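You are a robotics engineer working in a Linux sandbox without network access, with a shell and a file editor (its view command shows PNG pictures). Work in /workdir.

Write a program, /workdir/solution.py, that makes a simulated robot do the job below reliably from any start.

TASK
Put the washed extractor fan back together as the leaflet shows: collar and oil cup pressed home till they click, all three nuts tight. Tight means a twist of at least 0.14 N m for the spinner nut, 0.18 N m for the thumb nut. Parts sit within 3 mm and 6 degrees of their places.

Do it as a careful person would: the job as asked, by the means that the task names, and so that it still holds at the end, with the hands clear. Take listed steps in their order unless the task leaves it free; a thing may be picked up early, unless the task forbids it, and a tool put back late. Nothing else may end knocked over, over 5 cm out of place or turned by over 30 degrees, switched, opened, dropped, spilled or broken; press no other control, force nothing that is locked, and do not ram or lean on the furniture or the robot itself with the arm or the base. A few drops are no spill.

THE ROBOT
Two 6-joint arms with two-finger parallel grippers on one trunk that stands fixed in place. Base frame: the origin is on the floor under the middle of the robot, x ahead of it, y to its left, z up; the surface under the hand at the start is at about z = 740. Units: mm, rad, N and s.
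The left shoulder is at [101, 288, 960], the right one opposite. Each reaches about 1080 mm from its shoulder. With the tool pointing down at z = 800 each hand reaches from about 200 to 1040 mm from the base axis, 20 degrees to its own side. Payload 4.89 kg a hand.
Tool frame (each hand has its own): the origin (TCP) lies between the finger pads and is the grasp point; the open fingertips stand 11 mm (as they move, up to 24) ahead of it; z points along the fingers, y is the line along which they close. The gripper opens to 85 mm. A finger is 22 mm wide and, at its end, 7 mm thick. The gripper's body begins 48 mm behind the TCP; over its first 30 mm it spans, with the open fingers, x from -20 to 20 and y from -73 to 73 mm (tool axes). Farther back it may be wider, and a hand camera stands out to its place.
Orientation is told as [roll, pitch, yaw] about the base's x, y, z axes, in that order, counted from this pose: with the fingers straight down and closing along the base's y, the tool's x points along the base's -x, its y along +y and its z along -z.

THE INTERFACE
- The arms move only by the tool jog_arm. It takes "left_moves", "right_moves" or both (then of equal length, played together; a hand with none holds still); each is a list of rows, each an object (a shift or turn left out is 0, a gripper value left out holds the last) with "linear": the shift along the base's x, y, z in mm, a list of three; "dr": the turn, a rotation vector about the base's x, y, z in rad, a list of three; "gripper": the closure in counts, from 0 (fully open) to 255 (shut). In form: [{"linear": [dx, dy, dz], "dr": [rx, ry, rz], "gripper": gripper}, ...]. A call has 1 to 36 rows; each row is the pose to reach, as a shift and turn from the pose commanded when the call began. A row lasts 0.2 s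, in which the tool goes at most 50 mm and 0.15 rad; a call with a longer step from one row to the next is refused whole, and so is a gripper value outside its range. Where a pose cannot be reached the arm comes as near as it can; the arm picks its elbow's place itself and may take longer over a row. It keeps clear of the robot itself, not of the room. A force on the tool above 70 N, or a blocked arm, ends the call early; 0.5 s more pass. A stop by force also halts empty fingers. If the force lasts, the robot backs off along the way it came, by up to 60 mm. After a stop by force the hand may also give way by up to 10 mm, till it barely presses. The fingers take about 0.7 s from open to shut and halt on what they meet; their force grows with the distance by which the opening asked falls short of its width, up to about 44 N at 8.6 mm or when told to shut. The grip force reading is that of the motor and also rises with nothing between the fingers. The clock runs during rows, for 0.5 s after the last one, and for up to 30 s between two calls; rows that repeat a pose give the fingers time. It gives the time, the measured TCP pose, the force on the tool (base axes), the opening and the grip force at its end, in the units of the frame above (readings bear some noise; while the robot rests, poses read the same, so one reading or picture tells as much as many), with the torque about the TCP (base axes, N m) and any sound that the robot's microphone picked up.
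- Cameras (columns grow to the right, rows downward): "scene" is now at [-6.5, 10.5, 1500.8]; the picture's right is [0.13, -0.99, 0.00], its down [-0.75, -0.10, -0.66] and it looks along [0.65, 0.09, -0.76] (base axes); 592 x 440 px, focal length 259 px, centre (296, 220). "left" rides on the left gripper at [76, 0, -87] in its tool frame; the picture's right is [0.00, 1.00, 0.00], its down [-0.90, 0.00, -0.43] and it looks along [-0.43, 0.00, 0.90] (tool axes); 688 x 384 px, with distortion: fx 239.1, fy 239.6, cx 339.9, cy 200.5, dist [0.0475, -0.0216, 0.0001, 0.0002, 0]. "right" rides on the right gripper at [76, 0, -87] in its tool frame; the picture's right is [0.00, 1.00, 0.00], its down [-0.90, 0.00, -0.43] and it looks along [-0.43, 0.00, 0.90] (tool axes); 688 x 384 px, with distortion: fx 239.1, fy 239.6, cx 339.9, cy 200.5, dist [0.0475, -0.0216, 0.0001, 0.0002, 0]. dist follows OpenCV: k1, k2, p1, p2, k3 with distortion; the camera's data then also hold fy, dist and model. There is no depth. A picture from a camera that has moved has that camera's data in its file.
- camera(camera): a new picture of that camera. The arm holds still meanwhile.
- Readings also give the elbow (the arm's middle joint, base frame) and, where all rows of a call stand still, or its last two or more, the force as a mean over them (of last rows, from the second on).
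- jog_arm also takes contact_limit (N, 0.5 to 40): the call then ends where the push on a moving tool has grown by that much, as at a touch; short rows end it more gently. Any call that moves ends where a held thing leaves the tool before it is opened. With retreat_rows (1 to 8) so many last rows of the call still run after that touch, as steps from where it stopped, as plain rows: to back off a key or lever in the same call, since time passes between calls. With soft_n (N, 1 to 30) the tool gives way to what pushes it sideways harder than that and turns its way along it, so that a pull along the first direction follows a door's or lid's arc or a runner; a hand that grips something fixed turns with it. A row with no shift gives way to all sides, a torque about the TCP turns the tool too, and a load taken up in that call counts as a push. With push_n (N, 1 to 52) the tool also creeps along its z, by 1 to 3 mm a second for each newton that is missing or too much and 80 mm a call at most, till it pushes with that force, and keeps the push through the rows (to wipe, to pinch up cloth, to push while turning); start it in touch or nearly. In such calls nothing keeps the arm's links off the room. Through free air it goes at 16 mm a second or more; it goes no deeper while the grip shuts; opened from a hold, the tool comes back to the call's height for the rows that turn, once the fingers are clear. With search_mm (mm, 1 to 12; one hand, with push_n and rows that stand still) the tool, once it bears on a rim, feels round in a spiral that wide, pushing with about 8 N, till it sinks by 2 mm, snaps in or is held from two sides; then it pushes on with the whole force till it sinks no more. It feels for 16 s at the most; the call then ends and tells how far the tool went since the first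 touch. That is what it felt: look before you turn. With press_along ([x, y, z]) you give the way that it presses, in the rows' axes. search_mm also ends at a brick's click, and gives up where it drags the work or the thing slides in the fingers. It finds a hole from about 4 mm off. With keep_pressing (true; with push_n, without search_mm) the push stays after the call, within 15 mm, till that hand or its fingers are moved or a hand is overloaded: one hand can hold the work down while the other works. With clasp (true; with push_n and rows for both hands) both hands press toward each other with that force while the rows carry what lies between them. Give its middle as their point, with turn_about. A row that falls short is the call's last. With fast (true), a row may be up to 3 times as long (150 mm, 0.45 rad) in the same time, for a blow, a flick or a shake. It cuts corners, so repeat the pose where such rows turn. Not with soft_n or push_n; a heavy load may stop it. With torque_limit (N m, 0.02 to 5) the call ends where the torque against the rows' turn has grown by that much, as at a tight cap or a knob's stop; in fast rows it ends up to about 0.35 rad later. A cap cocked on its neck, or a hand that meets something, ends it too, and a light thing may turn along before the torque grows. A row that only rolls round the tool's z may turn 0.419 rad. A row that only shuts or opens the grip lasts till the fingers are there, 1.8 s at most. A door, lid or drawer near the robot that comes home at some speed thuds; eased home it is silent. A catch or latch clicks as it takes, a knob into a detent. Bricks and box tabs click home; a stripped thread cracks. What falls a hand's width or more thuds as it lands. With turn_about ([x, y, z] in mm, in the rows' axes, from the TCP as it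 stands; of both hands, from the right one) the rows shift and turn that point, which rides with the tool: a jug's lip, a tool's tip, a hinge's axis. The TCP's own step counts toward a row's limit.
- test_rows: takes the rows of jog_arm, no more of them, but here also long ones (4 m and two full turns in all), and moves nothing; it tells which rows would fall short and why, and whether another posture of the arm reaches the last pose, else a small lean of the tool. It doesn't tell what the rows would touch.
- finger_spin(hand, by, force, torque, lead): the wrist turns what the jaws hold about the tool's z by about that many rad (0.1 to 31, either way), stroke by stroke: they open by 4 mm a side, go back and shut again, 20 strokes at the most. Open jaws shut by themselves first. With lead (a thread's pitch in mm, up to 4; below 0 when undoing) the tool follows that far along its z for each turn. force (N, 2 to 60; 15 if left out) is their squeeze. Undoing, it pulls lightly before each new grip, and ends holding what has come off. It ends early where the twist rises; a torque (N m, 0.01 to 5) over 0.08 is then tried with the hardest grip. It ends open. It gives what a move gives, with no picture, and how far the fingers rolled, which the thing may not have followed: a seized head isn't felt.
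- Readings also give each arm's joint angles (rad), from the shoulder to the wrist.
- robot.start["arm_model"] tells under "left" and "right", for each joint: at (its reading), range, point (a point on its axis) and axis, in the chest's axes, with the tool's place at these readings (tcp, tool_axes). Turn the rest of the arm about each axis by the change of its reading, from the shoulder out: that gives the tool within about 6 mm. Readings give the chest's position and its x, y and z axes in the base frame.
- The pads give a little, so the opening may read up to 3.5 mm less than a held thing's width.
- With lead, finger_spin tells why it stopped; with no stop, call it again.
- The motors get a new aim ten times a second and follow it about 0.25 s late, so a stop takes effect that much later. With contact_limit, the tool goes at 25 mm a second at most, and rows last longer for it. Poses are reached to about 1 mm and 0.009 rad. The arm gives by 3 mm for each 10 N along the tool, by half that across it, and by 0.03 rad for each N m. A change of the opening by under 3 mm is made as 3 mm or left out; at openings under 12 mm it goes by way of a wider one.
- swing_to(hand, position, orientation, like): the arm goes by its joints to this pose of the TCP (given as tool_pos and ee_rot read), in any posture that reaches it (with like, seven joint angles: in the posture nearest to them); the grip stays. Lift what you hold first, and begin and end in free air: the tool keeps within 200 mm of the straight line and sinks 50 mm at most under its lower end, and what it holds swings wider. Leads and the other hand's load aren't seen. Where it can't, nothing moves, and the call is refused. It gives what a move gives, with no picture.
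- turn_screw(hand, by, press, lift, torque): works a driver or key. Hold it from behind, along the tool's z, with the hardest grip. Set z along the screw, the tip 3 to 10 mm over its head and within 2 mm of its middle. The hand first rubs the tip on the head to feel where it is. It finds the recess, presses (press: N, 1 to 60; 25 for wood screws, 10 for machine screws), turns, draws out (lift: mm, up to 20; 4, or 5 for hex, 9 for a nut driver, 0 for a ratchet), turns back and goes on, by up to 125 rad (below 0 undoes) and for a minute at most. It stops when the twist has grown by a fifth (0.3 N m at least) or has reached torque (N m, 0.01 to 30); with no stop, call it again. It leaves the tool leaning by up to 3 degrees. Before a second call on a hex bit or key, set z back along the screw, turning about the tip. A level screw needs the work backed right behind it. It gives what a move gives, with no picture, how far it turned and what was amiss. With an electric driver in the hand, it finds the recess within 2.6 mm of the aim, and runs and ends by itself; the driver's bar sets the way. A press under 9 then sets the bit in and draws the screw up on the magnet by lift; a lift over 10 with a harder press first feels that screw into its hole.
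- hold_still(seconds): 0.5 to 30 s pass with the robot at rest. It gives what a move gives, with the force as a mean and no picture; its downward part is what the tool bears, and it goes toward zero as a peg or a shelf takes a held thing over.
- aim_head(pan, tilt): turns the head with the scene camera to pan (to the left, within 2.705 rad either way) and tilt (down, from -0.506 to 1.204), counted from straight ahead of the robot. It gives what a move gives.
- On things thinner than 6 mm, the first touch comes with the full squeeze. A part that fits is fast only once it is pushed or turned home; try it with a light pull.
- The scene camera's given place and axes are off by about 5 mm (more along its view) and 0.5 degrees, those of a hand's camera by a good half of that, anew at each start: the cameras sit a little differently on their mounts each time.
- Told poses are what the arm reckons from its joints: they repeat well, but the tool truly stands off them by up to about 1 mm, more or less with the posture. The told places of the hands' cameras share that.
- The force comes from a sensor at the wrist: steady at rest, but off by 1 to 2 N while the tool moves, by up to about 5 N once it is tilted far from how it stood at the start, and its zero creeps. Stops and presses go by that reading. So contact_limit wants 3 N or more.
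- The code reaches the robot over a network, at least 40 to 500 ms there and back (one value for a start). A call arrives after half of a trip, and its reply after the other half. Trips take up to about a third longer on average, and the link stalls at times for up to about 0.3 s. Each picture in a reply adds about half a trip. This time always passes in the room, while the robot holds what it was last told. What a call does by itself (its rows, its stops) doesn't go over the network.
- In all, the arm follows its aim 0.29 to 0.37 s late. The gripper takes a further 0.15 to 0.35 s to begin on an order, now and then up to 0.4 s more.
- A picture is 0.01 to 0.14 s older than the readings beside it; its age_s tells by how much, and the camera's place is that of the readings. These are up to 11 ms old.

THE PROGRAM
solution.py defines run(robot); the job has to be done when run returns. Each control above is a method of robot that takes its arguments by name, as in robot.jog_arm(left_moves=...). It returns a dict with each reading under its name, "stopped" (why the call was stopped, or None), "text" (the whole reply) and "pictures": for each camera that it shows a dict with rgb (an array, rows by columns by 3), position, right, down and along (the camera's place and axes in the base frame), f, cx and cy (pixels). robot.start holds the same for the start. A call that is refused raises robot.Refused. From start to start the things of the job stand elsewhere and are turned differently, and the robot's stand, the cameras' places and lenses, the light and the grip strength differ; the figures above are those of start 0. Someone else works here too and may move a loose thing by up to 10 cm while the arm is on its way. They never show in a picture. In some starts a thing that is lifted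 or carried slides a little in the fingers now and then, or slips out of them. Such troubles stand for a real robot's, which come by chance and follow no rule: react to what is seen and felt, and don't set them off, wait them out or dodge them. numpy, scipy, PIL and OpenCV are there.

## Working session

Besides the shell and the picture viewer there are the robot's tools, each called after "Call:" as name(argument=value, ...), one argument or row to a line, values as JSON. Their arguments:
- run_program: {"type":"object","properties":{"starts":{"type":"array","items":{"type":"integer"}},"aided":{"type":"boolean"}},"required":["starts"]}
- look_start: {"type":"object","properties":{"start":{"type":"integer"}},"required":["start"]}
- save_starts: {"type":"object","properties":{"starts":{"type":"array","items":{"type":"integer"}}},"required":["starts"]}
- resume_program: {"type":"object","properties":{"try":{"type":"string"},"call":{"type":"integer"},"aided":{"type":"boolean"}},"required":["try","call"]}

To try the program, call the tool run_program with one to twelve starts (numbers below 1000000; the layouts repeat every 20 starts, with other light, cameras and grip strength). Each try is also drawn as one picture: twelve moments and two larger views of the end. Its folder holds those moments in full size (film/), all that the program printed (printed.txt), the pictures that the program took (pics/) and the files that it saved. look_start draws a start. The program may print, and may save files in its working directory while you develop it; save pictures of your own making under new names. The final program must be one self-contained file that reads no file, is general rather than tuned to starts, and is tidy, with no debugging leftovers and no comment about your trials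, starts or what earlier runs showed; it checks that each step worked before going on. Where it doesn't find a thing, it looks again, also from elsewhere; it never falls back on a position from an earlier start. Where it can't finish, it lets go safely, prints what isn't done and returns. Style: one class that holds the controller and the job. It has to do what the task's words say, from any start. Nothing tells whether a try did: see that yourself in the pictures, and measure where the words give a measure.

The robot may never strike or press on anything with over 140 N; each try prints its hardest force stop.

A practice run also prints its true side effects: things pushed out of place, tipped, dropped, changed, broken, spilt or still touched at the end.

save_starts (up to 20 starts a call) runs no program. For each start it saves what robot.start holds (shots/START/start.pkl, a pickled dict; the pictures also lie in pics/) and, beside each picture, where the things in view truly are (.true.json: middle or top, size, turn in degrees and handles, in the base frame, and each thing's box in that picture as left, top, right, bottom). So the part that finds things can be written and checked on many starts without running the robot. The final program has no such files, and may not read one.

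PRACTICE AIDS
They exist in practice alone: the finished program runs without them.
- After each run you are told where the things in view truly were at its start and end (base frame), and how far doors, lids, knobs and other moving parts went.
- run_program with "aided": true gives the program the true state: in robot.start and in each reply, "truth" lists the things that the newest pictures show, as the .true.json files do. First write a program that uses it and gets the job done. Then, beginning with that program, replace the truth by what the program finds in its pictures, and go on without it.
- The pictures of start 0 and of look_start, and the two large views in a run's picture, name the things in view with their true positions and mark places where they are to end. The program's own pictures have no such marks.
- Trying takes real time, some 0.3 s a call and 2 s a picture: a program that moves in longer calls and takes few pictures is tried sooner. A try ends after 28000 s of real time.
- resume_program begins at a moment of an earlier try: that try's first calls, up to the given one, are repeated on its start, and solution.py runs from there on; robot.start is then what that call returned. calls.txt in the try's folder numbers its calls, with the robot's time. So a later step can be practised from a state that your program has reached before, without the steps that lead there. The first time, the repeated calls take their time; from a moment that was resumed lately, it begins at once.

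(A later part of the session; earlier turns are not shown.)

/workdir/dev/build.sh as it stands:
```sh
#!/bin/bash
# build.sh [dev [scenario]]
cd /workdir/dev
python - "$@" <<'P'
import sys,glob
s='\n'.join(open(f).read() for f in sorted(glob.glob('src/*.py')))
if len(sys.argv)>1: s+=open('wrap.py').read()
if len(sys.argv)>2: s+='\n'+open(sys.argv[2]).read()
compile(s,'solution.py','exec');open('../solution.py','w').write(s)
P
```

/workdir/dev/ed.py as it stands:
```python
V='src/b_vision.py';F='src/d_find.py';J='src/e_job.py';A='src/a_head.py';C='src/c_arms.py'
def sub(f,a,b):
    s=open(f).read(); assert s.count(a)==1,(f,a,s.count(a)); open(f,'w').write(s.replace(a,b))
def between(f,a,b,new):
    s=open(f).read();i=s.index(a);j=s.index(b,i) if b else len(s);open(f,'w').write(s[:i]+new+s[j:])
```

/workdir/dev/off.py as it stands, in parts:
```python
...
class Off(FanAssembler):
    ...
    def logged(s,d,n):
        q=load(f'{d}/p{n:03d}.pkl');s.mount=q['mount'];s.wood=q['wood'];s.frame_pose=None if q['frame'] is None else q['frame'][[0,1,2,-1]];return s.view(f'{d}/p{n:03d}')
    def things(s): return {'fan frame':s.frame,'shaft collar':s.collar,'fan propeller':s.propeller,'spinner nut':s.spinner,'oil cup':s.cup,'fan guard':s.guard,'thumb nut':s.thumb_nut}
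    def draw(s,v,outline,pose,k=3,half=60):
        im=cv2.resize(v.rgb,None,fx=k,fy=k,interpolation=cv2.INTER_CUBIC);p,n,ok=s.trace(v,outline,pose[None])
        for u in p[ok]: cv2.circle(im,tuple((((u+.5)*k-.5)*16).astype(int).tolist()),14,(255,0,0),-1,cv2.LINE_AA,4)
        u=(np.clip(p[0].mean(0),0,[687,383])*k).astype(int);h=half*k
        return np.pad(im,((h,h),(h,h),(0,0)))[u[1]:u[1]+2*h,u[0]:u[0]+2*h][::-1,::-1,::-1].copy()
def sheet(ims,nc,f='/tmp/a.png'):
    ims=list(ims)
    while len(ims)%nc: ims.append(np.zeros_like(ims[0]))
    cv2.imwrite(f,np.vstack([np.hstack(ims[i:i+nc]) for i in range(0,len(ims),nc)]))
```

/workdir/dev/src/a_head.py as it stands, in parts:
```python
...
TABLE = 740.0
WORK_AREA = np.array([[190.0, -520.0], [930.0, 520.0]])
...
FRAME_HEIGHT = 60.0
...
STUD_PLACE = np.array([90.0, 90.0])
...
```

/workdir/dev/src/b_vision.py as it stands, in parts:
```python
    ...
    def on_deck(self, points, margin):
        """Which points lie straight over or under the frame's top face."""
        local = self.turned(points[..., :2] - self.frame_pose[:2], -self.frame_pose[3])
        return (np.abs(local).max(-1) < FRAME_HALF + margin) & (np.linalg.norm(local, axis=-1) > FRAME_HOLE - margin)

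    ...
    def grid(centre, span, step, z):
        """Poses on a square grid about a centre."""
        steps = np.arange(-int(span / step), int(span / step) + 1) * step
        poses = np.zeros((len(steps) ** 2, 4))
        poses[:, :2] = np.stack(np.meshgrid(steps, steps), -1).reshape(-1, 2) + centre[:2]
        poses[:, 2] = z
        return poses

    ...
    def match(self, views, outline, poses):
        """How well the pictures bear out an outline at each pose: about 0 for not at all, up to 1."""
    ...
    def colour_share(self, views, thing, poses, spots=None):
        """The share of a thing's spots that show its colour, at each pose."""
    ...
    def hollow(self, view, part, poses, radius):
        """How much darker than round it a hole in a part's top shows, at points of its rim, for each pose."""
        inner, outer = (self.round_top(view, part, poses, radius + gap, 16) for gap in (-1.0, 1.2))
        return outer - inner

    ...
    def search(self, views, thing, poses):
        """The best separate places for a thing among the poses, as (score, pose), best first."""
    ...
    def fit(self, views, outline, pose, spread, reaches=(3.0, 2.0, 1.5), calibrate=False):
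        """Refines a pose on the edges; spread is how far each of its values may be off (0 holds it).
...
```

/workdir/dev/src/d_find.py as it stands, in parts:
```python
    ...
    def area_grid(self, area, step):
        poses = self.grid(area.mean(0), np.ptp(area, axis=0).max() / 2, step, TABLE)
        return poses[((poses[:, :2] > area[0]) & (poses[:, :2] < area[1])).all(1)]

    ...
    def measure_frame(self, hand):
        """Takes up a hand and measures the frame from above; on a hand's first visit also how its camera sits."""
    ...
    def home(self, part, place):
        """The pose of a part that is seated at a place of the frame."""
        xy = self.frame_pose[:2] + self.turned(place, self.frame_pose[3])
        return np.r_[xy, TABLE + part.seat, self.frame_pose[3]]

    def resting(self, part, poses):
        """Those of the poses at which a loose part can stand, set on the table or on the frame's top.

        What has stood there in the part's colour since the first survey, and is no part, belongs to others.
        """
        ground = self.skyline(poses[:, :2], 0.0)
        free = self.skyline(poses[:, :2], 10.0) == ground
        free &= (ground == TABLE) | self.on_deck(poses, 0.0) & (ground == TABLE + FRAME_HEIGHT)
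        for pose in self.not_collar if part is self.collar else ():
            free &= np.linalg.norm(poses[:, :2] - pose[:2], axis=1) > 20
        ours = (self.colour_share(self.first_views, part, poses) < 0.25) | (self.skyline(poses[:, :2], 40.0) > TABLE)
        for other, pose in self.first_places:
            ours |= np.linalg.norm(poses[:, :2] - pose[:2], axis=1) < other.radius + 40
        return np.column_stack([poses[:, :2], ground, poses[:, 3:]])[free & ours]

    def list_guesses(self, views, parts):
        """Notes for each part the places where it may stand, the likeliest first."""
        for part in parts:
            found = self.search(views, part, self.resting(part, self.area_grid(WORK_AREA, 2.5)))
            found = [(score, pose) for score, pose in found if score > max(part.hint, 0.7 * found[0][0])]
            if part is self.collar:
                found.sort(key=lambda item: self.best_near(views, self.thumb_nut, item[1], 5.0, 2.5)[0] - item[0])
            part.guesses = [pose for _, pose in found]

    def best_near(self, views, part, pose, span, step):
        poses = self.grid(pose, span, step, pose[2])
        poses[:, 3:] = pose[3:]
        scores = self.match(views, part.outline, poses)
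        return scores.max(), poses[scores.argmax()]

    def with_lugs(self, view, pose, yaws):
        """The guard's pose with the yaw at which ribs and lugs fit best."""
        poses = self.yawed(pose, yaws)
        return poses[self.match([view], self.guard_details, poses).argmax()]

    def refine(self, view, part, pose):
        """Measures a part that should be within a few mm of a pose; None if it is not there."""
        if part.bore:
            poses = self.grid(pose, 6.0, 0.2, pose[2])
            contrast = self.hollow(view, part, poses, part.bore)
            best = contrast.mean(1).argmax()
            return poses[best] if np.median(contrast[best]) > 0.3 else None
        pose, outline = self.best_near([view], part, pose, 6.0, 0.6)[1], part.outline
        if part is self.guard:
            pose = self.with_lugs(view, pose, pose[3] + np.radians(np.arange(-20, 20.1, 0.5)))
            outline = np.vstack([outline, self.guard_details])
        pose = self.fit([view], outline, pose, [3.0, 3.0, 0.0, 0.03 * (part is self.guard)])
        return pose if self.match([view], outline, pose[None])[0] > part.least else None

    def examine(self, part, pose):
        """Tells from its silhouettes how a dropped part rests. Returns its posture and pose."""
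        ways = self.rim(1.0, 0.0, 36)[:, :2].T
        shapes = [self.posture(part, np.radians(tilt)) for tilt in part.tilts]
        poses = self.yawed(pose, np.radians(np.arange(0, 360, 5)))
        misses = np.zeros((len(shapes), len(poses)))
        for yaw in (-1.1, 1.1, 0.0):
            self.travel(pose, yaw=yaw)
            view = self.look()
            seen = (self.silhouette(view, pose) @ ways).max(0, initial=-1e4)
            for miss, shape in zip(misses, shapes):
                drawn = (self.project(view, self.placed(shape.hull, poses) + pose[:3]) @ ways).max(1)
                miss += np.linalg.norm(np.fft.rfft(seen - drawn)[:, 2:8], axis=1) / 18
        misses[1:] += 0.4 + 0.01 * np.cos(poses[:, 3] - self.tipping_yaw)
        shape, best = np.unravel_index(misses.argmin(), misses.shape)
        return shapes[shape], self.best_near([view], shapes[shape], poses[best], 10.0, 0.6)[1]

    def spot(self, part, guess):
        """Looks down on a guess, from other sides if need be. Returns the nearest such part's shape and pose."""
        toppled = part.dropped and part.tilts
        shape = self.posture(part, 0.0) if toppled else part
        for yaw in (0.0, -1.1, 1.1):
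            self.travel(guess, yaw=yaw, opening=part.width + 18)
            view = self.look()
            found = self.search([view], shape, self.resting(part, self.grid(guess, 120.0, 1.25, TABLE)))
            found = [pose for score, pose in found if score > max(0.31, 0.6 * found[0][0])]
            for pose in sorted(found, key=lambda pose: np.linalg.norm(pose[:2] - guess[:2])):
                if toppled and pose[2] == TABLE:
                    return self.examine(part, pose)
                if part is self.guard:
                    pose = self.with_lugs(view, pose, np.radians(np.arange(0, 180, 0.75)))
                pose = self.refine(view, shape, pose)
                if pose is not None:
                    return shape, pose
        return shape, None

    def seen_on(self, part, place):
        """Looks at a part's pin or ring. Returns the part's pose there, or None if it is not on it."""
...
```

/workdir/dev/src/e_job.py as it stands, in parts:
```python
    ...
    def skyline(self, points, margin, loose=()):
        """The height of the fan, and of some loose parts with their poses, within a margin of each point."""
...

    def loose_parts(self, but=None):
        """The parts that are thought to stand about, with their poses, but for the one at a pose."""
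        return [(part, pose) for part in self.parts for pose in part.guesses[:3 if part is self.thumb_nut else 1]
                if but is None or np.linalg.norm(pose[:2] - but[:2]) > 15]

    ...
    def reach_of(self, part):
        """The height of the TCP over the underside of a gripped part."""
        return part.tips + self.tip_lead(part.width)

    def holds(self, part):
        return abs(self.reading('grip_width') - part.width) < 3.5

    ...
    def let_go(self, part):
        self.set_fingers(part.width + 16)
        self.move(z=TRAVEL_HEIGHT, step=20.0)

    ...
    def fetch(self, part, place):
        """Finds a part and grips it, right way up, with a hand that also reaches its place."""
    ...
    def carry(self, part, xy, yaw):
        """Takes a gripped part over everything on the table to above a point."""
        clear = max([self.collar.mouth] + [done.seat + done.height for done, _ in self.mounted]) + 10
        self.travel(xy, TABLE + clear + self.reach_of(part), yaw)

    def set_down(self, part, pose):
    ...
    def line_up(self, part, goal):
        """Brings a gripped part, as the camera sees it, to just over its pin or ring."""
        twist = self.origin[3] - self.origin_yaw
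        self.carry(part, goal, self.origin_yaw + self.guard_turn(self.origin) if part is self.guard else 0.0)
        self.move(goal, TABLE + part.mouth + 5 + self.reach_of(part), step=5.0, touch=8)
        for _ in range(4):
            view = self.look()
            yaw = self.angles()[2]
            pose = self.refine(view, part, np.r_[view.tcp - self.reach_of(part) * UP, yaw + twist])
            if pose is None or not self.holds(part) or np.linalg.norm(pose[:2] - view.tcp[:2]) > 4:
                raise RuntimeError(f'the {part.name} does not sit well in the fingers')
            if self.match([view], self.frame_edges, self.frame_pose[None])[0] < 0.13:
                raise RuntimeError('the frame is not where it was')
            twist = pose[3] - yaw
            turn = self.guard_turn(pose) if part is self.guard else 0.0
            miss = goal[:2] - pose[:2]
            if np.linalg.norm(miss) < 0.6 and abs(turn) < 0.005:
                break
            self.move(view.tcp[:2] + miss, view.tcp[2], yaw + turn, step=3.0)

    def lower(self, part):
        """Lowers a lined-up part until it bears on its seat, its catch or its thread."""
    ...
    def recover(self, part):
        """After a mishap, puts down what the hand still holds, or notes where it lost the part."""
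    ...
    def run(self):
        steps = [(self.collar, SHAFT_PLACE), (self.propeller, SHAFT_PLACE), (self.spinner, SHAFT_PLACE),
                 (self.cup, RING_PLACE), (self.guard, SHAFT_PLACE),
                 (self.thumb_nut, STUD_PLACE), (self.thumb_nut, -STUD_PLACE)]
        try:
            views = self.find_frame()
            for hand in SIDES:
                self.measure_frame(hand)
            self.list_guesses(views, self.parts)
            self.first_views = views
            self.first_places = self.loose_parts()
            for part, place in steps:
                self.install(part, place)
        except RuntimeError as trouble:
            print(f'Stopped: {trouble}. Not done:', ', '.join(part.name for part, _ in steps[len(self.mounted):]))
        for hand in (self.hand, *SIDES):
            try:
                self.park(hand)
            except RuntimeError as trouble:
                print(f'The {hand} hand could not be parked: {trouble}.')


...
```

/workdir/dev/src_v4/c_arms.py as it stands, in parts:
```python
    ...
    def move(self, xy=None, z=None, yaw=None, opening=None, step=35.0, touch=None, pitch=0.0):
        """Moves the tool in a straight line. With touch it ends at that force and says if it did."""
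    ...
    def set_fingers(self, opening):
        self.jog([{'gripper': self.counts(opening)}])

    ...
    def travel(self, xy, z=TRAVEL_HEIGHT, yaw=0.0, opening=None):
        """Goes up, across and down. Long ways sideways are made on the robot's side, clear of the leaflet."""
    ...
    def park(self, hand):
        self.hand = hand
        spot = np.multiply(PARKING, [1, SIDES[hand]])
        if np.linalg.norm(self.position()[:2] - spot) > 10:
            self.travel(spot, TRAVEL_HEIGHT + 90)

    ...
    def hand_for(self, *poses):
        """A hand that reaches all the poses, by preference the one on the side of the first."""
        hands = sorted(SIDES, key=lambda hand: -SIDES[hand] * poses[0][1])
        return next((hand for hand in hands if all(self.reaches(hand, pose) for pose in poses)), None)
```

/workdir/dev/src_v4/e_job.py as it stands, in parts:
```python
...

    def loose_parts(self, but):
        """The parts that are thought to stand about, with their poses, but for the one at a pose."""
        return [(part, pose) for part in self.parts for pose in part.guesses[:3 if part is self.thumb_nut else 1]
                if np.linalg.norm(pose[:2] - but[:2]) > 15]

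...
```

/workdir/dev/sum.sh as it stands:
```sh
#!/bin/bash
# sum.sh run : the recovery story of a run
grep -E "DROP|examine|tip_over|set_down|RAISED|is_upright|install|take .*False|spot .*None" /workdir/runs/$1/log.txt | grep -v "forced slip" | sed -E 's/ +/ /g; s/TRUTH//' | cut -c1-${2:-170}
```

```bash
cd /workdir/dev; python - <<'E'
from ed import *
between(F,"    def resting(self, part, poses):","    def best_near(",'''    def resting(self, part, poses):
        """Those of the poses at which a loose part can stand, set on the table or on the frame's top."""
        ground = self.skyline(poses[:, :2], 0.0)
        free = self.skyline(poses[:, :2], 10.0) == ground
        free &= (ground == TABLE) | self.on_deck(poses, 0.0) & (ground == TABLE + FRAME_HEIGHT)
        for pose in self.not_collar if part is self.collar else ():
            free &= np.linalg.norm(poses[:, :2] - pose[:2], axis=1) > 20
        return np.column_stack([poses[:, :2], ground, poses[:, 3:]])[free]

    def is_foreign(self, part, pose):
        """Whether something like a part has stood at a pose since the first survey, apart from the fan's things."""
        poses = self.grid(pose, 2.5, 2.5, pose[2])
        scores = self.match(self.first_views, part.outline, poses) * self.colour_share(self.first_views, part, poses)
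        return scores.max() > 0.25 and self.skyline(pose[:2], 40.0, self.first_places) == TABLE

    def candidates(self, views, part, poses, least):
        """The places among the poses where a loose part may stand, as (score, pose), best first."""
        found = self.search(views, part, self.resting(part, poses))
        found = [(score, pose) for score, pose in found if not self.is_foreign(part, pose)]
        return [(score, pose) for score, pose in found if score > max(least, 0.6 * found[0][0])]

    def list_guesses(self, views, parts):
        """Notes for each part the places where it may stand, the likeliest first."""
        for part in parts:
            found = self.candidates(views, part, self.area_grid(WORK_AREA, 2.5), part.hint)
            if part is self.collar:
                found.sort(key=lambda item: self.best_near(views, self.thumb_nut, item[1], 5.0, 2.5)[0] - item[0])
            part.guesses = [pose for _, pose in found]

''')
sub(F,'''            found = self.search([view], shape, self.resting(part, self.grid(guess, 120.0, 1.25, TABLE)))
            found = [pose for score, pose in found if score > max(0.31, 0.6 * found[0][0])]
''','''            found = [pose for _, pose in self.candidates([view], shape, self.grid(guess, 120.0, 1.25, TABLE), 0.31)]
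''')
sub(J,"self.first_places = self.loose_parts()","self.first_places = [(part, pose) for part in self.parts for pose in part.guesses]")
sub(J,"def loose_parts(self, but=None):","def loose_parts(self, but):")
sub(J,"if but is None or np.linalg","if np.linalg")
between(F,"    def refine(self, view, part, pose):","    def examine(",'''    def refine(self, view, part, pose):
        """Measures a part that should be within a few mm of a pose; None if it is not there."""
        if part.bore:
            poses = self.grid(pose, 6.0, 0.2, pose[2])
            contrast = self.hollow(view, part, poses, part.bore)
            best = contrast.mean(1).argmax()
            return poses[best] if np.median(contrast[best]) > 0.3 else None
        slid = part is self.guard and self.holds(part)
        fits = [self.best_near([view], part, pose + [0, 0, rise, 0], 6.0, 0.6) for rise in ((-6, -3, 0, 3) if slid else (0,))]
        pose, outline = max(fits, key=lambda fit: fit[0])[1], part.outline
        if part is self.guard:
            pose = self.with_lugs(view, pose, pose[3] + np.radians(np.arange(-20, 20.1, 0.5)))
            outline = np.vstack([outline, self.guard_details])
        pose = self.fit([view], outline, pose, [3.0, 3.0, 3.0 * slid, 0.03 * (part is self.guard)])
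        return pose if self.match([view], outline, pose[None])[0] > part.least else None

''')
sub(F,'''        slid = part is self.guard and self.holds(part)
        fits = [self.best_near([view], part, pose + [0, 0, rise, 0], 6.0, 0.6) for rise in ((-6, -3, 0, 3) if slid else (0,))]
''','''        may_sag = part is self.guard and self.holds(part)
        sags = (-3, 0, 3, 6) if may_sag else (0,)
        fits = [self.best_near([view], part, pose - [0, 0, sag, 0], 6.0, 0.6) for sag in sags]
''')
sub(F,"3.0 * slid,","3.0 * may_sag,")
sub(J,'''for done, _ in self.mounted]) + 10
        self.travel(xy, TABLE + clear + self.reach_of(part), yaw)
''','''for done, _ in self.mounted]) + 16
        self.move(z=TABLE + clear + self.reach_of(part))
        self.travel(xy, TABLE + clear + self.reach_of(part), yaw)
''')
sub(J,"TABLE + part.mouth + 5 + self.reach_of(part)","TABLE + part.mouth + 9 + self.reach_of(part)")
E
./build.sh dev; grep -n "def travel" -A16 src/c_arms.py
```

```text
71:    def travel(self, xy, z=TRAVEL_HEIGHT, yaw=0.0, opening=None):
72-        """Goes up, across and down. Long ways sideways are made on the robot's side, clear of the leaflet."""
73-        start = self.position()
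74-        if start[2] < min(z, TRAVEL_HEIGHT) - 3:
75-            self.move(z=min(z, TRAVEL_HEIGHT))
76-        if abs(self.angles()[2] - yaw) > 2.0:
77-            self.move(yaw=(self.angles()[2] + yaw) / 2)
78-        high = max(z, min(start[2], TRAVEL_HEIGHT))
79-        deep = self.frame_pose is not None and max(start[0], xy[0]) > self.frame_pose[0]
80-        if deep and abs(xy[1] - start[1]) > 60 and abs(xy[0] - start[0]) > 30:
81-            self.move((xy[0], start[1]) if xy[0] < start[0] else (start[0], xy[1]), high)
82-        self.move(xy, high, yaw, opening)
83-        if high > z:
84-            self.move(xy, z)
85-
86-    def park(self, hand):
87-        self.hand = hand
```

```bash
cd /workdir/dev; cat > /tmp/t.py <<'E'
import sys;sys.path.insert(0,'/workdir/dev')
from off import *
d='/workdir/runs/026_start3';o=Off();ims=[]
for n in (357,358,360,361):
    v=o.logged(d,n);p=o.thumb_nut;goal=o.home(p,-STUD_PLACE)
    poses=np.vstack([o.grid(goal,1.0,0.5,z) for z in TABLE+np.arange(p.seat,p.caught)])
    sh=o.colour_share([v],p,poses);m=o.match([v],p.outline,poses);b=(m*(sh>.55)).argmax();print(n,sh.max(),m.max(),sh[b],m[b],poses[b],np.median(o.hollow(v,p,poses[b][None],4.3)))
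    ims.append(o.draw(v,p.outline,poses[b],k=4,half=45))
sheet(ims,4)
E
python /tmp/t.py
```

```text
357 0.6666666666666666 0.3424113024300966 0.6666666666666666 0.3424113024300966 [529.24 126.8  804.5    0.  ] -0.078305244
358 0.6666666666666666 0.3832854595074498 0.6666666666666666 0.3832854595074498 [529.24 125.3  804.5    0.  ] 0.017226696
360 0.8333333333333334 0.32461893410875536 0.6666666666666666 0.32461893410875536 [529.47 126.35 804.5    0.  ] -0.05921507
361 1.0 0.37755348981152836 1.0 0.37755348981152836 [529.47 125.35 804.5    0.  ] -0.017390966
```

View /tmp/a.png

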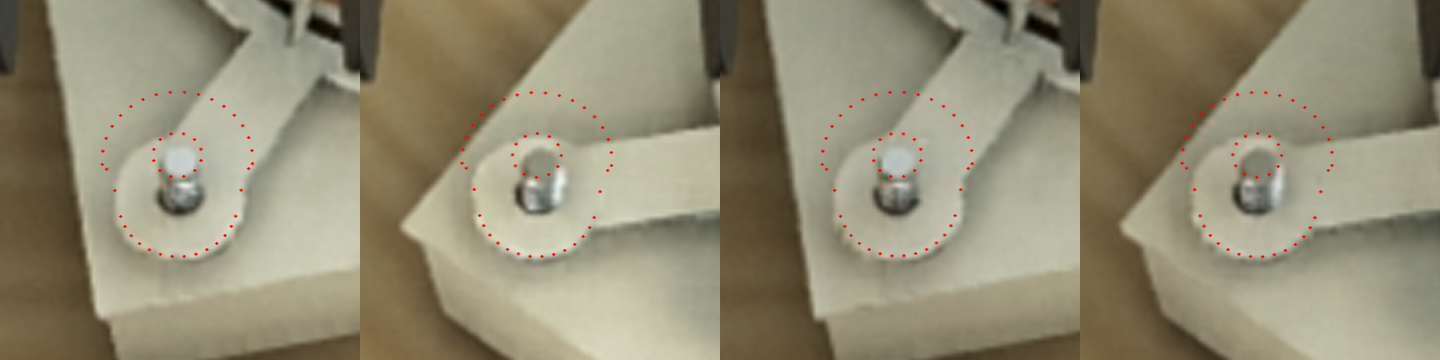

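```bash
cd /workdir/dev; python - <<'E'
from ed import *
between(J,"    def mount_part(self, part, place, again):","        if part.press:\n            self.press_home",'''    def found_on(self, part, place):
        """Whether a part is on its pin or ring after a mishap. A nut that is there is gripped again."""
        self.measure_frame(self.hand_for(self.home(part, place)) or self.hand)
        pose = self.seen_on(part, place)
        if pose is None or not part.twist:
            return pose is not None
        self.move(pose, pose[2] + self.reach_of(part), step=4.0, touch=6)
        self.set_fingers(0)
        if self.holds(part):
            return True
        self.let_go(part)
        return False

    def mount_part(self, part, place, again):
        """One go at a step."""
        if again:
            self.recover(part)
        if not (again and self.found_on(part, place)):
            self.fetch(part, place)
            self.line_up(part, self.home(part, place))
            self.lower(part)
''')
E
./build.sh dev
```

```text
(no output)
```

Call:
run_program(
  starts=[23,31,26,27,28,29,36,44,51,59],
  aided=true,
)

```text
start 23: the program ran to its end; ended at 913 s after 249 calls; force stops 0; side effects: none; picture: runs/029_start23/film.png
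truly, at the start (base frame, mm): fan frame middle [635.0, 54.0, 785.0], turned -80.0 degrees; fan propeller middle [603.0, -262.0, 756.0], turned -29.0 degrees; fan guard middle [751.0, 409.0, 774.0], turned 74.0 degrees; shaft collar middle [428.0, 38.0, 746.0], turned -123.0 degrees; spinner nut middle [429.0, -258.0, 753.0], turned -85.0 degrees; oil cup middle [422.0, 107.0, 755.0], turned -148.0 degrees; thumb nut middle [327.0, 113.0, 750.0], turned 16.0 degrees; thumb nut middle [390.0, 281.0, 750.0], turned 69.0 degrees; leaflet middle [891.0, -13.0, 873.0], turned -87.0 degrees; chestnut dish middle [512.0, -440.0, 758.0], turned -50.0 degrees; lotus root dish middle [597.0, -440.0, 758.0], turned -170.0 degrees; brass nut middle [587.0, 560.0, 749.0], turned -90.0 degrees; brass nut middle [507.0, 560.0, 749.0], turned -90.0 degrees; prawn dish middle [682.0, -440.0, 758.0], turned 70.0 degrees
truly, at the end (base frame, mm): fan frame middle [634.0, 54.0, 785.0], turned -80.0 degrees; fan propeller middle [636.0, 56.0, 802.0], turned -28.0 degrees; fan guard middle [634.0, 54.0, 834.0], turned 101.0 degrees; spinner nut middle [634.0, 54.0, 831.0], turned -81.0 degrees; oil cup middle [564.0, -48.0, 815.0], turned -148.0 degrees; thumb nut middle [529.0, 126.0, 815.0], turned -5.0 degrees; thumb nut middle [739.0, -18.0, 815.0], turned 45.0 degrees; omelette dish middle [512.0, -525.0, 758.0], turned 110.0 degrees; brass nut middle [507.0, 560.0, 749.0], turned -90.0 degrees; chestnut dish middle [512.0, -440.0, 758.0], turned -50.0 degrees; fish cake dish middle [512.0, -610.0, 758.0], turned 30.0 degrees; roe dish middle [597.0, -525.0, 758.0], turned -130.0 degrees; brass nut middle [587.0, 560.0, 749.0], turned -90.0 degrees; lotus root dish middle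 [597.0, -440.0, 758.0], turned -170.0 degrees; cross bar middle [547.0, 630.0, 748.0], turned 0.0 degrees; bean dish middle [597.0, -610.0, 758.0], turned -90.0 degrees

start 31: the program ran to its end; ended at 1034 s after 355 calls; force stops 0; side effects: none; picture: runs/029_start31/film.png
truly, at the start (base frame, mm): fan frame middle [583.0, -3.0, 785.0], turned -91.0 degrees; fan propeller middle [700.0, -327.0, 756.0], turned 99.0 degrees; fan guard middle [715.0, 295.0, 774.0], turned -164.0 degrees; shaft collar middle [417.0, -208.0, 746.0], turned -63.0 degrees; spinner nut middle [571.0, -266.0, 753.0], turned -10.0 degrees; oil cup middle [622.0, -192.0, 755.0], turned -21.0 degrees; thumb nut middle [421.0, 48.0, 750.0], turned -102.0 degrees; thumb nut middle [585.0, 137.0, 750.0], turned 92.0 degrees; brass nut middle [587.0, 510.0, 749.0], turned -90.0 degrees; brass nut middle [507.0, 510.0, 749.0], turned -90.0 degrees; chestnut dish middle [512.0, -490.0, 758.0], turned -50.0 degrees; lotus root dish middle [597.0, -490.0, 758.0], turned -170.0 degrees; leaflet middle [891.0, -60.0, 873.0], turned -90.0 degrees
truly, at the end (base frame, mm): fan frame middle [582.0, -3.0, 785.0], turned -91.0 degrees; fan propeller middle [579.0, -3.0, 802.0], turned 104.0 degrees; fan guard middle [582.0, -2.0, 834.0], turned -91.0 degrees; shaft collar middle [582.0, -3.0, 780.0], turned -62.0 degrees; spinner nut middle [582.0, -3.0, 831.0], turned -22.0 degrees; oil cup middle [493.0, -88.0, 815.0], turned -21.0 degrees; thumb nut middle [669.0, -95.0, 815.0], turned 100.0 degrees; thumb nut middle [494.0, 89.0, 815.0], turned 160.0 degrees; chestnut dish middle [512.0, -490.0, 758.0], turned -50.0 degrees; omelette dish middle [512.0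, -575.0, 758.0], turned 110.0 degrees; brass nut middle [507.0, 510.0, 749.0], turned -90.0 degrees; cross bar middle [547.0, 580.0, 748.0], turned 0.0 degrees; lotus root dish middle [597.0, -490.0, 758.0], turned -170.0 degrees; brass nut middle [587.0, 510.0, 749.0], turned -90.0 degrees; roe dish middle [597.0, -575.0, 758.0], turned -130.0 degrees; fish cake dish middle [512.0, -660.0, 758.0], turned 30.0 degrees
EVENT 55 120.8 None stopped in row 7 (right hand): the held thing left the tool; the commanded pose  [583.9, -3.3, 810.5]
EVENT 108 191.7 thud stopped in row 5 (right hand): the held thing left the tool; the commanded pose  [570.6, -265.4, 874.8]
Mishap: stopped in row 5 (right hand): the held thing left the tool; the commanded pose is now the measured one.
EVENT 254 561.0 None stopped in row 5 (left hand): the held thing left the tool; the commanded pose i [583.7, 293.8, 935.8]
Mishap: stopped in row 5 (left hand): the held thing left the tool; the commanded pose is now the measured one.

start 26: the program ran to its end; ended at 908 s after 264 calls; force stops 0; side effects: none; picture: runs/029_start26/film.png
truly, at the start (base frame, mm): fan frame middle [726.0, -33.0, 785.0], turned -90.0 degrees; fan propeller middle [745.0, -282.0, 756.0], turned -91.0 degrees; fan guard middle [516.0, 233.0, 774.0], turned 89.0 degrees; shaft collar middle [547.0, -322.0, 746.0], turned 40.0 degrees; spinner nut middle [627.0, -236.0, 753.0], turned 167.0 degrees; oil cup middle [448.0, -301.0, 755.0], turned 112.0 degrees; thumb nut middle [466.0, 41.0, 750.0], turned -72.0 degrees; thumb nut middle [525.0, -34.0, 750.0], turned 110.0 degrees; brass nut middle [607.0, 460.0, 749.0], turned -90.0 degrees; chestnut dish middle [612.0, -540.0,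 758.0], turned -50.0 degrees; brass nut middle [687.0, 460.0, 749.0], turned -90.0 degrees; lotus root dish middle [697.0, -540.0, 758.0], turned -170.0 degrees; cross bar middle [647.0, 530.0, 748.0], turned 0.0 degrees; prawn dish middle [782.0, -540.0, 758.0], turned 70.0 degrees; omelette dish middle [612.0, -625.0, 758.0], turned 110.0 degrees; roe dish middle [697.0, -625.0, 758.0], turned -130.0 degrees
truly, at the end (base frame, mm): fan frame middle [726.0, -33.0, 785.0], turned -90.0 degrees; fan propeller middle [729.0, -33.0, 802.0], turned -91.0 degrees; fan guard middle [726.0, -32.0, 834.0], turned 90.0 degrees; spinner nut middle [726.0, -33.0, 831.0], turned 169.0 degrees; oil cup middle [638.0, -119.0, 815.0], turned 110.0 degrees; thumb nut middle [636.0, 58.0, 815.0], turned -91.0 degrees; thumb nut middle [815.0, -123.0, 815.0], turned 85.0 degrees; radish round middle [522.0, 646.0, 757.0], turned -90.0 degrees; chestnut dish middle [612.0, -540.0, 758.0], turned -50.0 degrees; brass nut middle [607.0, 460.0, 749.0], turned -90.0 degrees; omelette dish middle [612.0, -625.0, 758.0], turned 110.0 degrees; cross bar middle [647.0, 530.0, 748.0], turned 0.0 degrees; lotus root dish middle [697.0, -540.0, 758.0], turned -170.0 degrees; small cutting board middle [522.0, 720.0, 743.0], turned -90.0 degrees; brass nut middle [687.0, 460.0, 749.0], turned -90.0 degrees; fish cake dish middle [612.0, -710.0, 758.0], turned 30.0 degrees
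EVENT 59 122.3 None stopped in row 7 (right hand): the held thing left the tool; the commanded pose  [725.8, -33.8, 809.9]
EVENT 166 435.4 None stopped in row 3 (right hand): the held thing left the tool; the commanded pose  [637.4, -119.7, 862.1]

start 27: the program ran to its end; ended at 1361 s after 505 calls; force stops 0; side effects: none; picture: runs/029_start27/film.png
truly, at the start (base frame, mm): fan frame middle [604.0, 42.0, 785.0], turned -89.0 degrees; fan propeller middle [654.0, -240.0, 756.0], turned 171.0 degrees; fan guard middle [517.0, 310.0, 774.0], turned -110.0 degrees; shaft collar middle [391.0, -190.0, 746.0], turned 15.0 degrees; spinner nut middle [535.0, -167.0, 753.0], turned 88.0 degrees; oil cup middle [418.0, -23.0, 755.0], turned 87.0 degrees; thumb nut middle [442.0, -104.0, 750.0], turned 30.0 degrees; thumb nut middle [564.0, -109.0, 750.0], turned -163.0 degrees; lotus root dish middle [597.0, -440.0, 758.0], turned -170.0 degrees; prawn dish middle [682.0, -440.0, 758.0], turned 70.0 degrees; leaflet middle [881.0, -7.0, 873.0], turned -93.0 degrees; chestnut dish middle [512.0, -440.0, 758.0], turned -50.0 degrees; brass nut middle [587.0, 560.0, 749.0], turned -90.0 degrees; brass nut middle [507.0, 560.0, 749.0], turned -90.0 degrees; roe dish middle [597.0, -525.0, 758.0], turned -130.0 degrees; pea dish middle [682.0, -525.0, 758.0], turned -10.0 degrees
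truly, at the end (base frame, mm): fan frame middle [603.0, 44.0, 785.0], turned -89.0 degrees; fan propeller middle [602.0, 41.0, 802.0], turned 168.0 degrees; fan guard middle [604.0, 44.0, 834.0], turned -89.0 degrees; spinner nut middle [603.0, 44.0, 831.0], turned -123.0 degrees; oil cup middle [518.0, -45.0, 815.0], turned 87.0 degrees; thumb nut middle [695.0, -45.0, 815.0], turned 10.0 degrees; thumb nut middle [512.0, 132.0, 815.0], turned 84.0 degrees; omelette dish middle [512.0, -525.0, 758.0], turned 110.0 degrees; brass nut middle [507.0, 560.0, 749.0], turned -90.0 degrees; chestnut dish middle [512.0, -440.0, 758.0], turned -50.0 degrees; fish cake dish middle [512.0, -610.0, 758.0], turned 30.0 degrees; roe dish middle [597.0, -525.0, 758.0], turned -130.0 degrees; brass nut middle [587.0, 560.0, 749.0], turned -90.0 degrees; lotus root dish middle [597.0, -440.0, 758.0], turned -170.0 degrees; bean dish middle [597.0, -610.0, 758.0], turned -90.0 degrees; cross bar middle [547.0, 630.0, 748.0], turned 0.0 degrees
EVENT 59 134.0 None stopped in row 4 (right hand): the held thing left the tool; the commanded pose  [604.3, 42.9, 810.3]
EVENT 108 209.8 None stopped in row 5 (right hand): the held thing left the tool; the commanded pose  [534.3, -166.7, 875.3]
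Mishap: stopped in row 5 (right hand): the held thing left the tool; the commanded pose is now the measured one.

start 28: the program ran to its end; ended at 940 s after 246 calls; force stops 0; side effects: none; picture: runs/029_start28/film.png
truly, at the start (base frame, mm): fan frame middle [530.0, -108.0, 785.0], turned 170.0 degrees; fan propeller middle [682.0, -348.0, 756.0], turned -94.0 degrees; fan guard middle [725.0, 223.0, 774.0], turned -80.0 degrees; shaft collar middle [352.0, -220.0, 746.0], turned 24.0 degrees; spinner nut middle [495.0, -335.0, 753.0], turned 80.0 degrees; oil cup middle [699.0, -227.0, 755.0], turned 139.0 degrees; thumb nut middle [725.0, -1.0, 750.0], turned -32.0 degrees; thumb nut middle [664.0, 67.0, 750.0], turned -10.0 degrees; brass nut middle [587.0, 410.0, 749.0], turned -90.0 degrees; brass nut middle [507.0, 410.0, 749.0], turned -90.0 degrees; lotus root dish middle [597.0, -590.0, 758.0], turned -170.0 degrees; prawn dish middle [682.0, -590.0, 758.0], turned 70.0 degrees; chestnut dish middle [512.0, -590.0, 758.0], turned -50.0 degrees; cross bar middle [547.0, 480.0, 748.0], turned 0.0 degrees; leaflet middle [891.0, -160.0, 873.0], turned -90.0 degrees; roe dish middle [597.0, -675.0, 758.0], turned -130.0 degrees
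truly, at the end (base frame, mm): fan frame middle [529.0, -107.0, 785.0], turned 170.0 degrees; fan propeller middle [532.0, -109.0, 802.0], turned -102.0 degrees; fan guard middle [529.0, -107.0, 834.0], turned -10.0 degrees; spinner nut middle [529.0, -107.0, 831.0], turned 82.0 degrees; oil cup middle [459.0, -6.0, 815.0], turned 138.0 degrees; thumb nut middle [633.0, -34.0, 815.0], turned -46.0 degrees; thumb nut middle [425.0, -180.0, 815.0], turned -34.0 degrees; chestnut dish middle [512.0, -590.0, 758.0], turned -50.0 degrees; radish round middle [422.0, 596.0, 757.0], turned -90.0 degrees; cross bar middle [547.0, 480.0, 748.0], turned 0.0 degrees; brass nut middle [507.0, 410.0, 749.0], turned -90.0 degrees; lotus root dish middle [597.0, -590.0, 758.0], turned -170.0 degrees; omelette dish middle [512.0, -675.0, 758.0], turned 110.0 degrees; press tub middle [547.0, 670.0, 799.0], turned -90.0 degrees; brass nut middle [587.0, 410.0, 749.0], turned -90.0 degrees; small cutting board middle [422.0, 670.0, 743.0], turned -90.0 degrees

start 29: the program ran to its end; ended at 919 s after 261 calls; force stops 0; side effects: none; picture: runs/029_start29/film.png
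truly, at the start (base frame, mm): fan frame middle [723.0, 23.0, 785.0], turned -91.0 degrees; fan propeller middle [779.0, -203.0, 756.0], turned -62.0 degrees; fan guard middle [784.0, 288.0, 774.0], turned -10.0 degrees; shaft collar middle [529.0, 79.0, 746.0], turned 11.0 degrees; spinner nut middle [575.0, -135.0, 753.0], turned 112.0 degrees; oil cup middle [583.0, -229.0, 755.0], turned 34.0 degrees; thumb nut middle [575.0, 6.0, 750.0], turned 176.0 degrees; thumb nut middle [578.0, 182.0, 750.0], turned -64.0 degrees
truly, at the end (base frame, mm): fan frame middle [722.0, 24.0, 785.0], turned -91.0 degrees; fan propeller middle [725.0, 24.0, 802.0], turned -67.0 degrees; fan guard middle [723.0, 23.0, 834.0], turned -91.0 degrees; spinner nut middle [722.0, 24.0, 831.0], turned 117.0 degrees; oil cup middle [634.0, -62.0, 815.0], turned 28.0 degrees; thumb nut middle [634.0, 115.0, 815.0], turned 151.0 degrees; thumb nut middle [811.0, -68.0, 815.0], turned -92.0 degrees; chestnut dish middle [612.0, -490.0, 758.0], turned -50.0 degrees; omelette dish middle [612.0, -575.0, 758.0], turned 110.0 degrees; brass nut middle [607.0, 510.0, 749.0], turned -90.0 degrees; radish round middle [522.0, 696.0, 757.0], turned -90.0 degrees; fish cake dish middle [612.0, -660.0, 758.0], turned 30.0 degrees; cross bar middle [647.0, 580.0, 748.0], turned 0.0 degrees; brass nut middle [687.0, 510.0, 749.0], turned -90.0 degrees; lotus root dish middle [697.0, -490.0, 758.0], turned -170.0 degrees; roe dish middle [697.0, -575.0, 758.0], turned -130.0 degrees

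start 36: the program ran to its end; ended at 900 s after 241 calls; force stops 0; side effects: none; picture: runs/029_start36/film.png
truly, at the start (base frame, mm): fan frame middle [771.0, 57.0, 785.0], turned -85.0 degrees; fan propeller middle [834.0, -201.0, 756.0], turned 2.0 degrees; fan guard middle [838.0, 384.0, 774.0], turned 34.0 degrees; shaft collar middle [590.0, -43.0, 746.0], turned 144.0 degrees; spinner nut middle [708.0, -184.0, 753.0], turned 143.0 degrees; oil cup middle [537.0, -76.0, 755.0], turned -83.0 degrees; thumb nut middle [651.0, 228.0, 750.0], turned 61.0 degrees; thumb nut middle [528.0, 157.0, 750.0], turned -144.0 degrees; brass nut middle [657.0, 560.0, 749.0], turned -90.0 degrees; brass nut middle [737.0, 560.0, 749.0], turned -90.0 degrees; cross bar middle [697.0, 630.0, 748.0], turned 0.0 degrees
truly, at the end (base frame, mm): fan frame middle [771.0, 57.0, 785.0], turned -85.0 degrees; fan propeller middle [771.0, 59.0, 802.0], turned 2.0 degrees; fan guard middle [771.0, 57.0, 834.0], turned 95.0 degrees; spinner nut middle [771.0, 57.0, 831.0], turned 141.0 degrees; oil cup middle [692.0, -38.0, 815.0], turned -82.0 degrees; thumb nut middle [673.0, 138.0, 815.0], turned 39.0 degrees; thumb nut middle [868.0, -25.0, 815.0], turned -167.0 degrees; omelette dish middle [662.0, -525.0, 758.0], turned 110.0 degrees; brass nut middle [657.0, 560.0, 749.0], turned -90.0 degrees; chestnut dish middle [662.0, -440.0, 758.0], turned -50.0 degrees; fish cake dish middle [662.0, -610.0, 758.0], turned 30.0 degrees; radish round middle [572.0, 746.0, 757.0], turned -90.0 degrees; cross bar middle [697.0, 630.0, 748.0], turned 0.0 degrees; roe dish middle [747.0, -525.0, 758.0], turned -130.0 degrees; brass nut middle [737.0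, 560.0, 749.0], turned -90.0 degrees; lotus root dish middle [747.0, -440.0, 758.0], turned -170.0 degrees

start 44: the program ran to its end; ended at 896 s after 249 calls; force stops 0; side effects: none; picture: runs/029_start44/film.png
truly, at the start (base frame, mm): fan frame middle [730.0, 57.0, 785.0], turned -83.0 degrees; fan propeller middle [779.0, -290.0, 756.0], turned -93.0 degrees; fan guard middle [699.0, 351.0, 774.0], turned 167.0 degrees; shaft collar middle [613.0, -116.0, 746.0], turned -80.0 degrees; spinner nut middle [580.0, -311.0, 753.0], turned 163.0 degrees; oil cup middle [785.0, -101.0, 755.0], turned 151.0 degrees; thumb nut middle [498.0, 348.0, 750.0], turned 154.0 degrees; thumb nut middle [506.0, 139.0, 750.0], turned -125.0 degrees; brass nut middle [607.0, 560.0, 749.0], turned -90.0 degrees; brass nut middle [687.0, 560.0, 749.0], turned -90.0 degrees; cross bar middle [647.0, 630.0, 748.0], turned 0.0 degrees; chestnut dish middle [612.0, -440.0, 758.0], turned -50.0 degrees; lotus root dish middle [697.0, -440.0, 758.0], turned -170.0 degrees; radish round middle [522.0, 746.0, 757.0], turned -90.0 degrees
truly, at the end (base frame, mm): fan frame middle [729.0, 58.0, 785.0], turned -83.0 degrees; fan propeller middle [732.0, 57.0, 802.0], turned -93.0 degrees; fan guard middle [730.0, 58.0, 834.0], turned 97.0 degrees; spinner nut middle [729.0, 58.0, 831.0], turned 167.0 degrees; oil cup middle [653.0, -39.0, 815.0], turned -148.0 degrees; thumb nut middle [629.0, 137.0, 815.0], turned 134.0 degrees; thumb nut middle [829.0, -21.0, 815.0], turned -154.0 degrees; omelette dish middle [612.0, -525.0, 758.0], turned 110.0 degrees; brass nut middle [607.0, 560.0, 749.0], turned -90.0 degrees; chestnut dish middle [612.0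, -440.0, 758.0], turned -50.0 degrees; fish cake dish middle [612.0, -610.0, 758.0], turned 30.0 degrees; cross bar middle [647.0, 630.0, 748.0], turned 0.0 degrees; roe dish middle [697.0, -525.0, 758.0], turned -130.0 degrees; brass nut middle [687.0, 560.0, 749.0], turned -90.0 degrees; lotus root dish middle [697.0, -440.0, 758.0], turned -170.0 degrees; radish round middle [522.0, 746.0, 757.0], turned -90.0 degrees
EVENT 52 111.2 None stopped in row 6 (right hand): the held thing left the tool; the commanded pose  [729.7, 57.7, 809.8]

start 51: the program ran to its end; ended at 952 s after 240 calls; force stops 0; side effects: none; picture: runs/029_start51/film.png
truly, at the start (base frame, mm): fan frame middle [583.0, -3.0, 785.0], turned -91.0 degrees; fan propeller middle [700.0, -327.0, 756.0], turned 99.0 degrees; fan guard middle [715.0, 295.0, 774.0], turned -164.0 degrees; shaft collar middle [417.0, -208.0, 746.0], turned -63.0 degrees; spinner nut middle [571.0, -266.0, 753.0], turned -10.0 degrees; oil cup middle [622.0, -192.0, 755.0], turned -21.0 degrees; thumb nut middle [421.0, 48.0, 750.0], turned -102.0 degrees; thumb nut middle [585.0, 137.0, 750.0], turned 92.0 degrees; brass nut middle [587.0, 510.0, 749.0], turned -90.0 degrees; brass nut middle [507.0, 510.0, 749.0], turned -90.0 degrees; cross bar middle [547.0, 580.0, 748.0], turned 0.0 degrees; leaflet middle [891.0, -60.0, 873.0], turned -90.0 degrees; chestnut dish middle [512.0, -490.0, 758.0], turned -50.0 degrees; lotus root dish middle [597.0, -490.0, 758.0], turned -170.0 degrees
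truly, at the end (base frame, mm): fan frame middle [582.0, -3.0, 785.0], turned -91.0 degrees; fan propeller middle [579.0, -3.0, 802.0], turned 99.0 degrees; fan guard middle [582.0, -2.0, 834.0], turned -92.0 degrees; shaft collar middle [582.0, -3.0, 780.0], turned -66.0 degrees; spinner nut middle [582.0, -3.0, 831.0], turned -4.0 degrees; oil cup middle [493.0, -88.0, 815.0], turned -21.0 degrees; thumb nut middle [670.0, -95.0, 815.0], turned -127.0 degrees; thumb nut middle [494.0, 89.0, 815.0], turned 143.0 degrees; chestnut dish middle [512.0, -490.0, 758.0], turned -50.0 degrees; omelette dish middle [512.0, -575.0, 758.0], turned 110.0 degrees; brass nut middle [507.0, 510.0, 749.0], turned -90.0 degrees; cross bar middle [547.0, 580.0, 748.0], turned 0.0 degrees; lotus root dish middle [597.0, -490.0, 758.0], turned -170.0 degrees; brass nut middle [587.0, 510.0, 749.0], turned -90.0 degrees; roe dish middle [597.0, -575.0, 758.0], turned -130.0 degrees; fish cake dish middle [512.0, -660.0, 758.0], turned 30.0 degrees

start 59: the program ran to its end; ended at 932 s after 244 calls; force stops 0; side effects: none; picture: runs/029_start59/film.png
truly, at the start (base frame, mm): fan frame middle [449.0, -139.0, 785.0], turned 171.0 degrees; fan propeller middle [741.0, -334.0, 756.0], turned -90.0 degrees; fan guard middle [623.0, 184.0, 774.0], turned 173.0 degrees; shaft collar middle [634.0, -267.0, 746.0], turned 111.0 degrees; spinner nut middle [522.0, -410.0, 753.0], turned -155.0 degrees; oil cup middle [746.0, -185.0, 755.0], turned -83.0 degrees; thumb nut middle [472.0, 64.0, 750.0], turned -137.0 degrees; thumb nut middle [729.0, -110.0, 750.0], turned 149.0 degrees; chestnut dish middle [562.0, -590.0, 758.0], turned -50.0 degrees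; brass nut middle [637.0, 410.0, 749.0], turned -90.0 degrees; brass nut middle [557.0, 410.0, 749.0], turned -90.0 degrees; lotus root dish middle [647.0, -590.0, 758.0], turned -170.0 degrees; omelette dish middle [562.0, -675.0, 758.0], turned 110.0 degrees; prawn dish middle [732.0, -590.0, 758.0], turned 70.0 degrees; cross bar middle [597.0, 480.0, 748.0], turned 0.0 degrees
truly, at the end (base frame, mm): fan frame middle [448.0, -139.0, 785.0], turned 171.0 degrees; fan propeller middle [450.0, -139.0, 802.0], turned -85.0 degrees; fan guard middle [448.0, -140.0, 834.0], turned 171.0 degrees; shaft collar middle [448.0, -139.0, 780.0], turned 110.0 degrees; spinner nut middle [448.0, -139.0, 831.0], turned -149.0 degrees; oil cup middle [376.0, -39.0, 815.0], turned -81.0 degrees; thumb nut middle [344.0, -213.0, 815.0], turned -169.0 degrees; thumb nut middle [551.0, -65.0, 815.0], turned 136.0 degrees; radish round middle [472.0, 596.0, 757.0], turned -90.0 degrees; chestnut dish middle [562.0, -590.0, 758.0], turned -50.0 degrees; cross bar middle [597.0, 480.0, 748.0], turned 0.0 degrees; brass nut middle [557.0, 410.0, 749.0], turned -90.0 degrees; small cutting board middle [472.0, 670.0, 743.0], turned -90.0 degrees; omelette dish middle [562.0, -675.0, 758.0], turned 110.0 degrees; lotus root dish middle [647.0, -590.0, 758.0], turned -170.0 degrees; press tub middle [597.0, 670.0, 799.0], turned -90.0 degrees
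EVENT 58 136.3 None stopped in row 7 (right hand): the held thing left the tool; the commanded pose  [450.1, -138.6, 810.4]
```

```bash
cd /workdir/dev; ./sum.sh 029_start27 160; ./sum.sh 029_start31 160 | grep -v install; cd ../runs; grep -l " pop" 02[789]_*/all.txt; for r in 029_*; do echo -n "$r "; grep -E "snap" $r/all.txt | awk '{printf "%s ",$1}'; grep -E "tighten" $r/log.txt | sed -E 's/.*foot/foot/' | tr '\n' ' '; grep -E " lower " $r/log.txt | sed -E 's/.*foot//' | tr '\n' ' '; grep -c search_mm $r/log.txt; done
```

```text
 #62 p16 t139 install r (collar) -> None 
 #91 p23 t186 install r (propeller) -> None 
 #108 p27 line_up (spinner nut [602.8 42.8 818. 271.5]) RAISED stopped in row 5 (right hand): the held thing left the tool; the commanded pose is now the measur
 #135 p35 t246 examine l (spinner nut) -> (spinner nut [533.7 -87.3 740. 90. ]) 
 #140 p36 t259 take l (spinner nut) -> False 
 #161 p43 t292 examine l (spinner nut) -> (spinner nut [542.1 -89.6 740. 230. ]) 
 #164 p43 t300 take l (spinner nut) -> False 
 #185 p50 t332 examine l (spinner nut) -> (spinner nut [542.9 -93.7 740. 230. ]) 
 #188 p50 t340 take l (spinner nut) -> False 
 #205 p56 t362 examine l (spinner nut) -> (spinner nut [538.8 -94.6 740. 230. ]) 
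 #208 p56 t371 take l (spinner nut) -> False 
 #229 p63 t402 examine l (spinner nut) -> (spinner nut [542.8 -89.4 740. 230. ]) 
 #232 p63 t410 take l (spinner nut) -> False 
 #249 p69 t431 examine l (spinner nut) -> (spinner nut [541.2 -94.1 740. 230. ]) 
 #252 p69 t440 take l (spinner nut) -> False 
 #267 p74 t460 examine l (spinner nut) -> (spinner nut [537.8 -89. 740. 145. ]) 
 #270 p74 t467 take l (spinner nut) -> False 
 #285 p79 t486 examine l (spinner nut) -> (spinner nut [538.3 -93.7 740. 235. ]) 
 #290 p80 t498 take l (spinner nut) -> False 
 #311 p87 t529 examine l (spinner nut) -> (spinner nut [542.9 -93.9 740. 230. ]) 
 #314 p87 t538 take l (spinner nut) -> False 
 #329 p92 t557 examine l (spinner nut) -> (spinner nut [533.6 -86.4 740. 95. ]) 
 #347 p94 t601 tip_over l (spinner nut) -> None 
 #360 p99 t620 examine l (spinner nut) -> (spinner nut [390.6 333.1 740. 250. ]) 
 #366 p101 t632 is_upright l (view spinner nut) -> True 
 #381 p102 t815 install l (spinner nut) -> None 
 #413 p107 t875 install r (oil cup) -> None 
 #444 p116 t924 install l (guard) -> None 
 #473 p122 t1141 install r (thumb nut) -> None 
 #504 p129 t1356 install r (thumb nut) -> None 
 #108 p28 line_up (spinner nut [583.6 -2.2 818. 268.9]) RAISED stopped in row 5 (right hand): the held thing left the tool; the commanded pose is now the measur
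 #133 p36 t219 examine r (spinner nut) -> (spinner nut [ 584.9 -302. 740. 115. ]) 
 #151 p38 t254 tip_over r (spinner nut) -> None 
 #164 p43 t270 examine r (spinner nut) -> (spinner nut [ 518.8 -199.3 740. 325. ]) 
 #170 p45 t281 is_upright r (view spinner nut) -> True 
 #197 p50 t478 take r (oil cup) -> False 
 #254 p61 line_up (guard [583.3 -2.6 800. 269. ]) RAISED stopped in row 5 (left hand): the held thing left the tool; the commanded pose is now the measured one
029_start23 74 161 foot 82.2 foot 69.9 foot 68.4  34.8  46.5  85.6  62.0  60.0  73.1  72.3 1
029_start26 58 164 foot 79.5 foot 64.8 foot 68.6  35.4  46.0  86.2  61.3  60.0  71.9  73.1 1
029_start27 58 409 foot 79.9 foot 68.7 foot 67.0  35.4  45.9  85.3  61.3  59.9  72.3  72.1 1
029_start28 56 148 foot 80.8 foot 67.8 foot 67.2  35.1  46.3  86.0  61.1  60.3  71.7  72.4 1
029_start29 60 166 foot 81.8 foot 65.7 foot 66.9  35.3  45.7  86.7  64.7  61.1  72.5  72.4 1
029_start31 54 231 foot 80.8 foot 65.0 foot 66.5  35.2  46.8  85.5  63.4  60.3  74.5  72.3 0
029_start36 53 141 foot 80.9 foot 64.7 foot 65.8  35.6  45.9  86.6  61.6  60.4  72.6  72.1 1
029_start44 51 157 foot 79.9 foot 66.7 foot 66.1  35.2  45.8  85.7  60.9  60.4  72.3  71.7 0
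029_start51 58 152 foot 81.8 foot 65.8 foot 69.5  34.4  46.2  85.6  61.6  60.2  72.7  72.5 1
029_start59 57 148 foot 81.4 foot 66.1 foot 66.8  35.2  46.9  85.8  62.7  60.5  71.4  71.8 0
```

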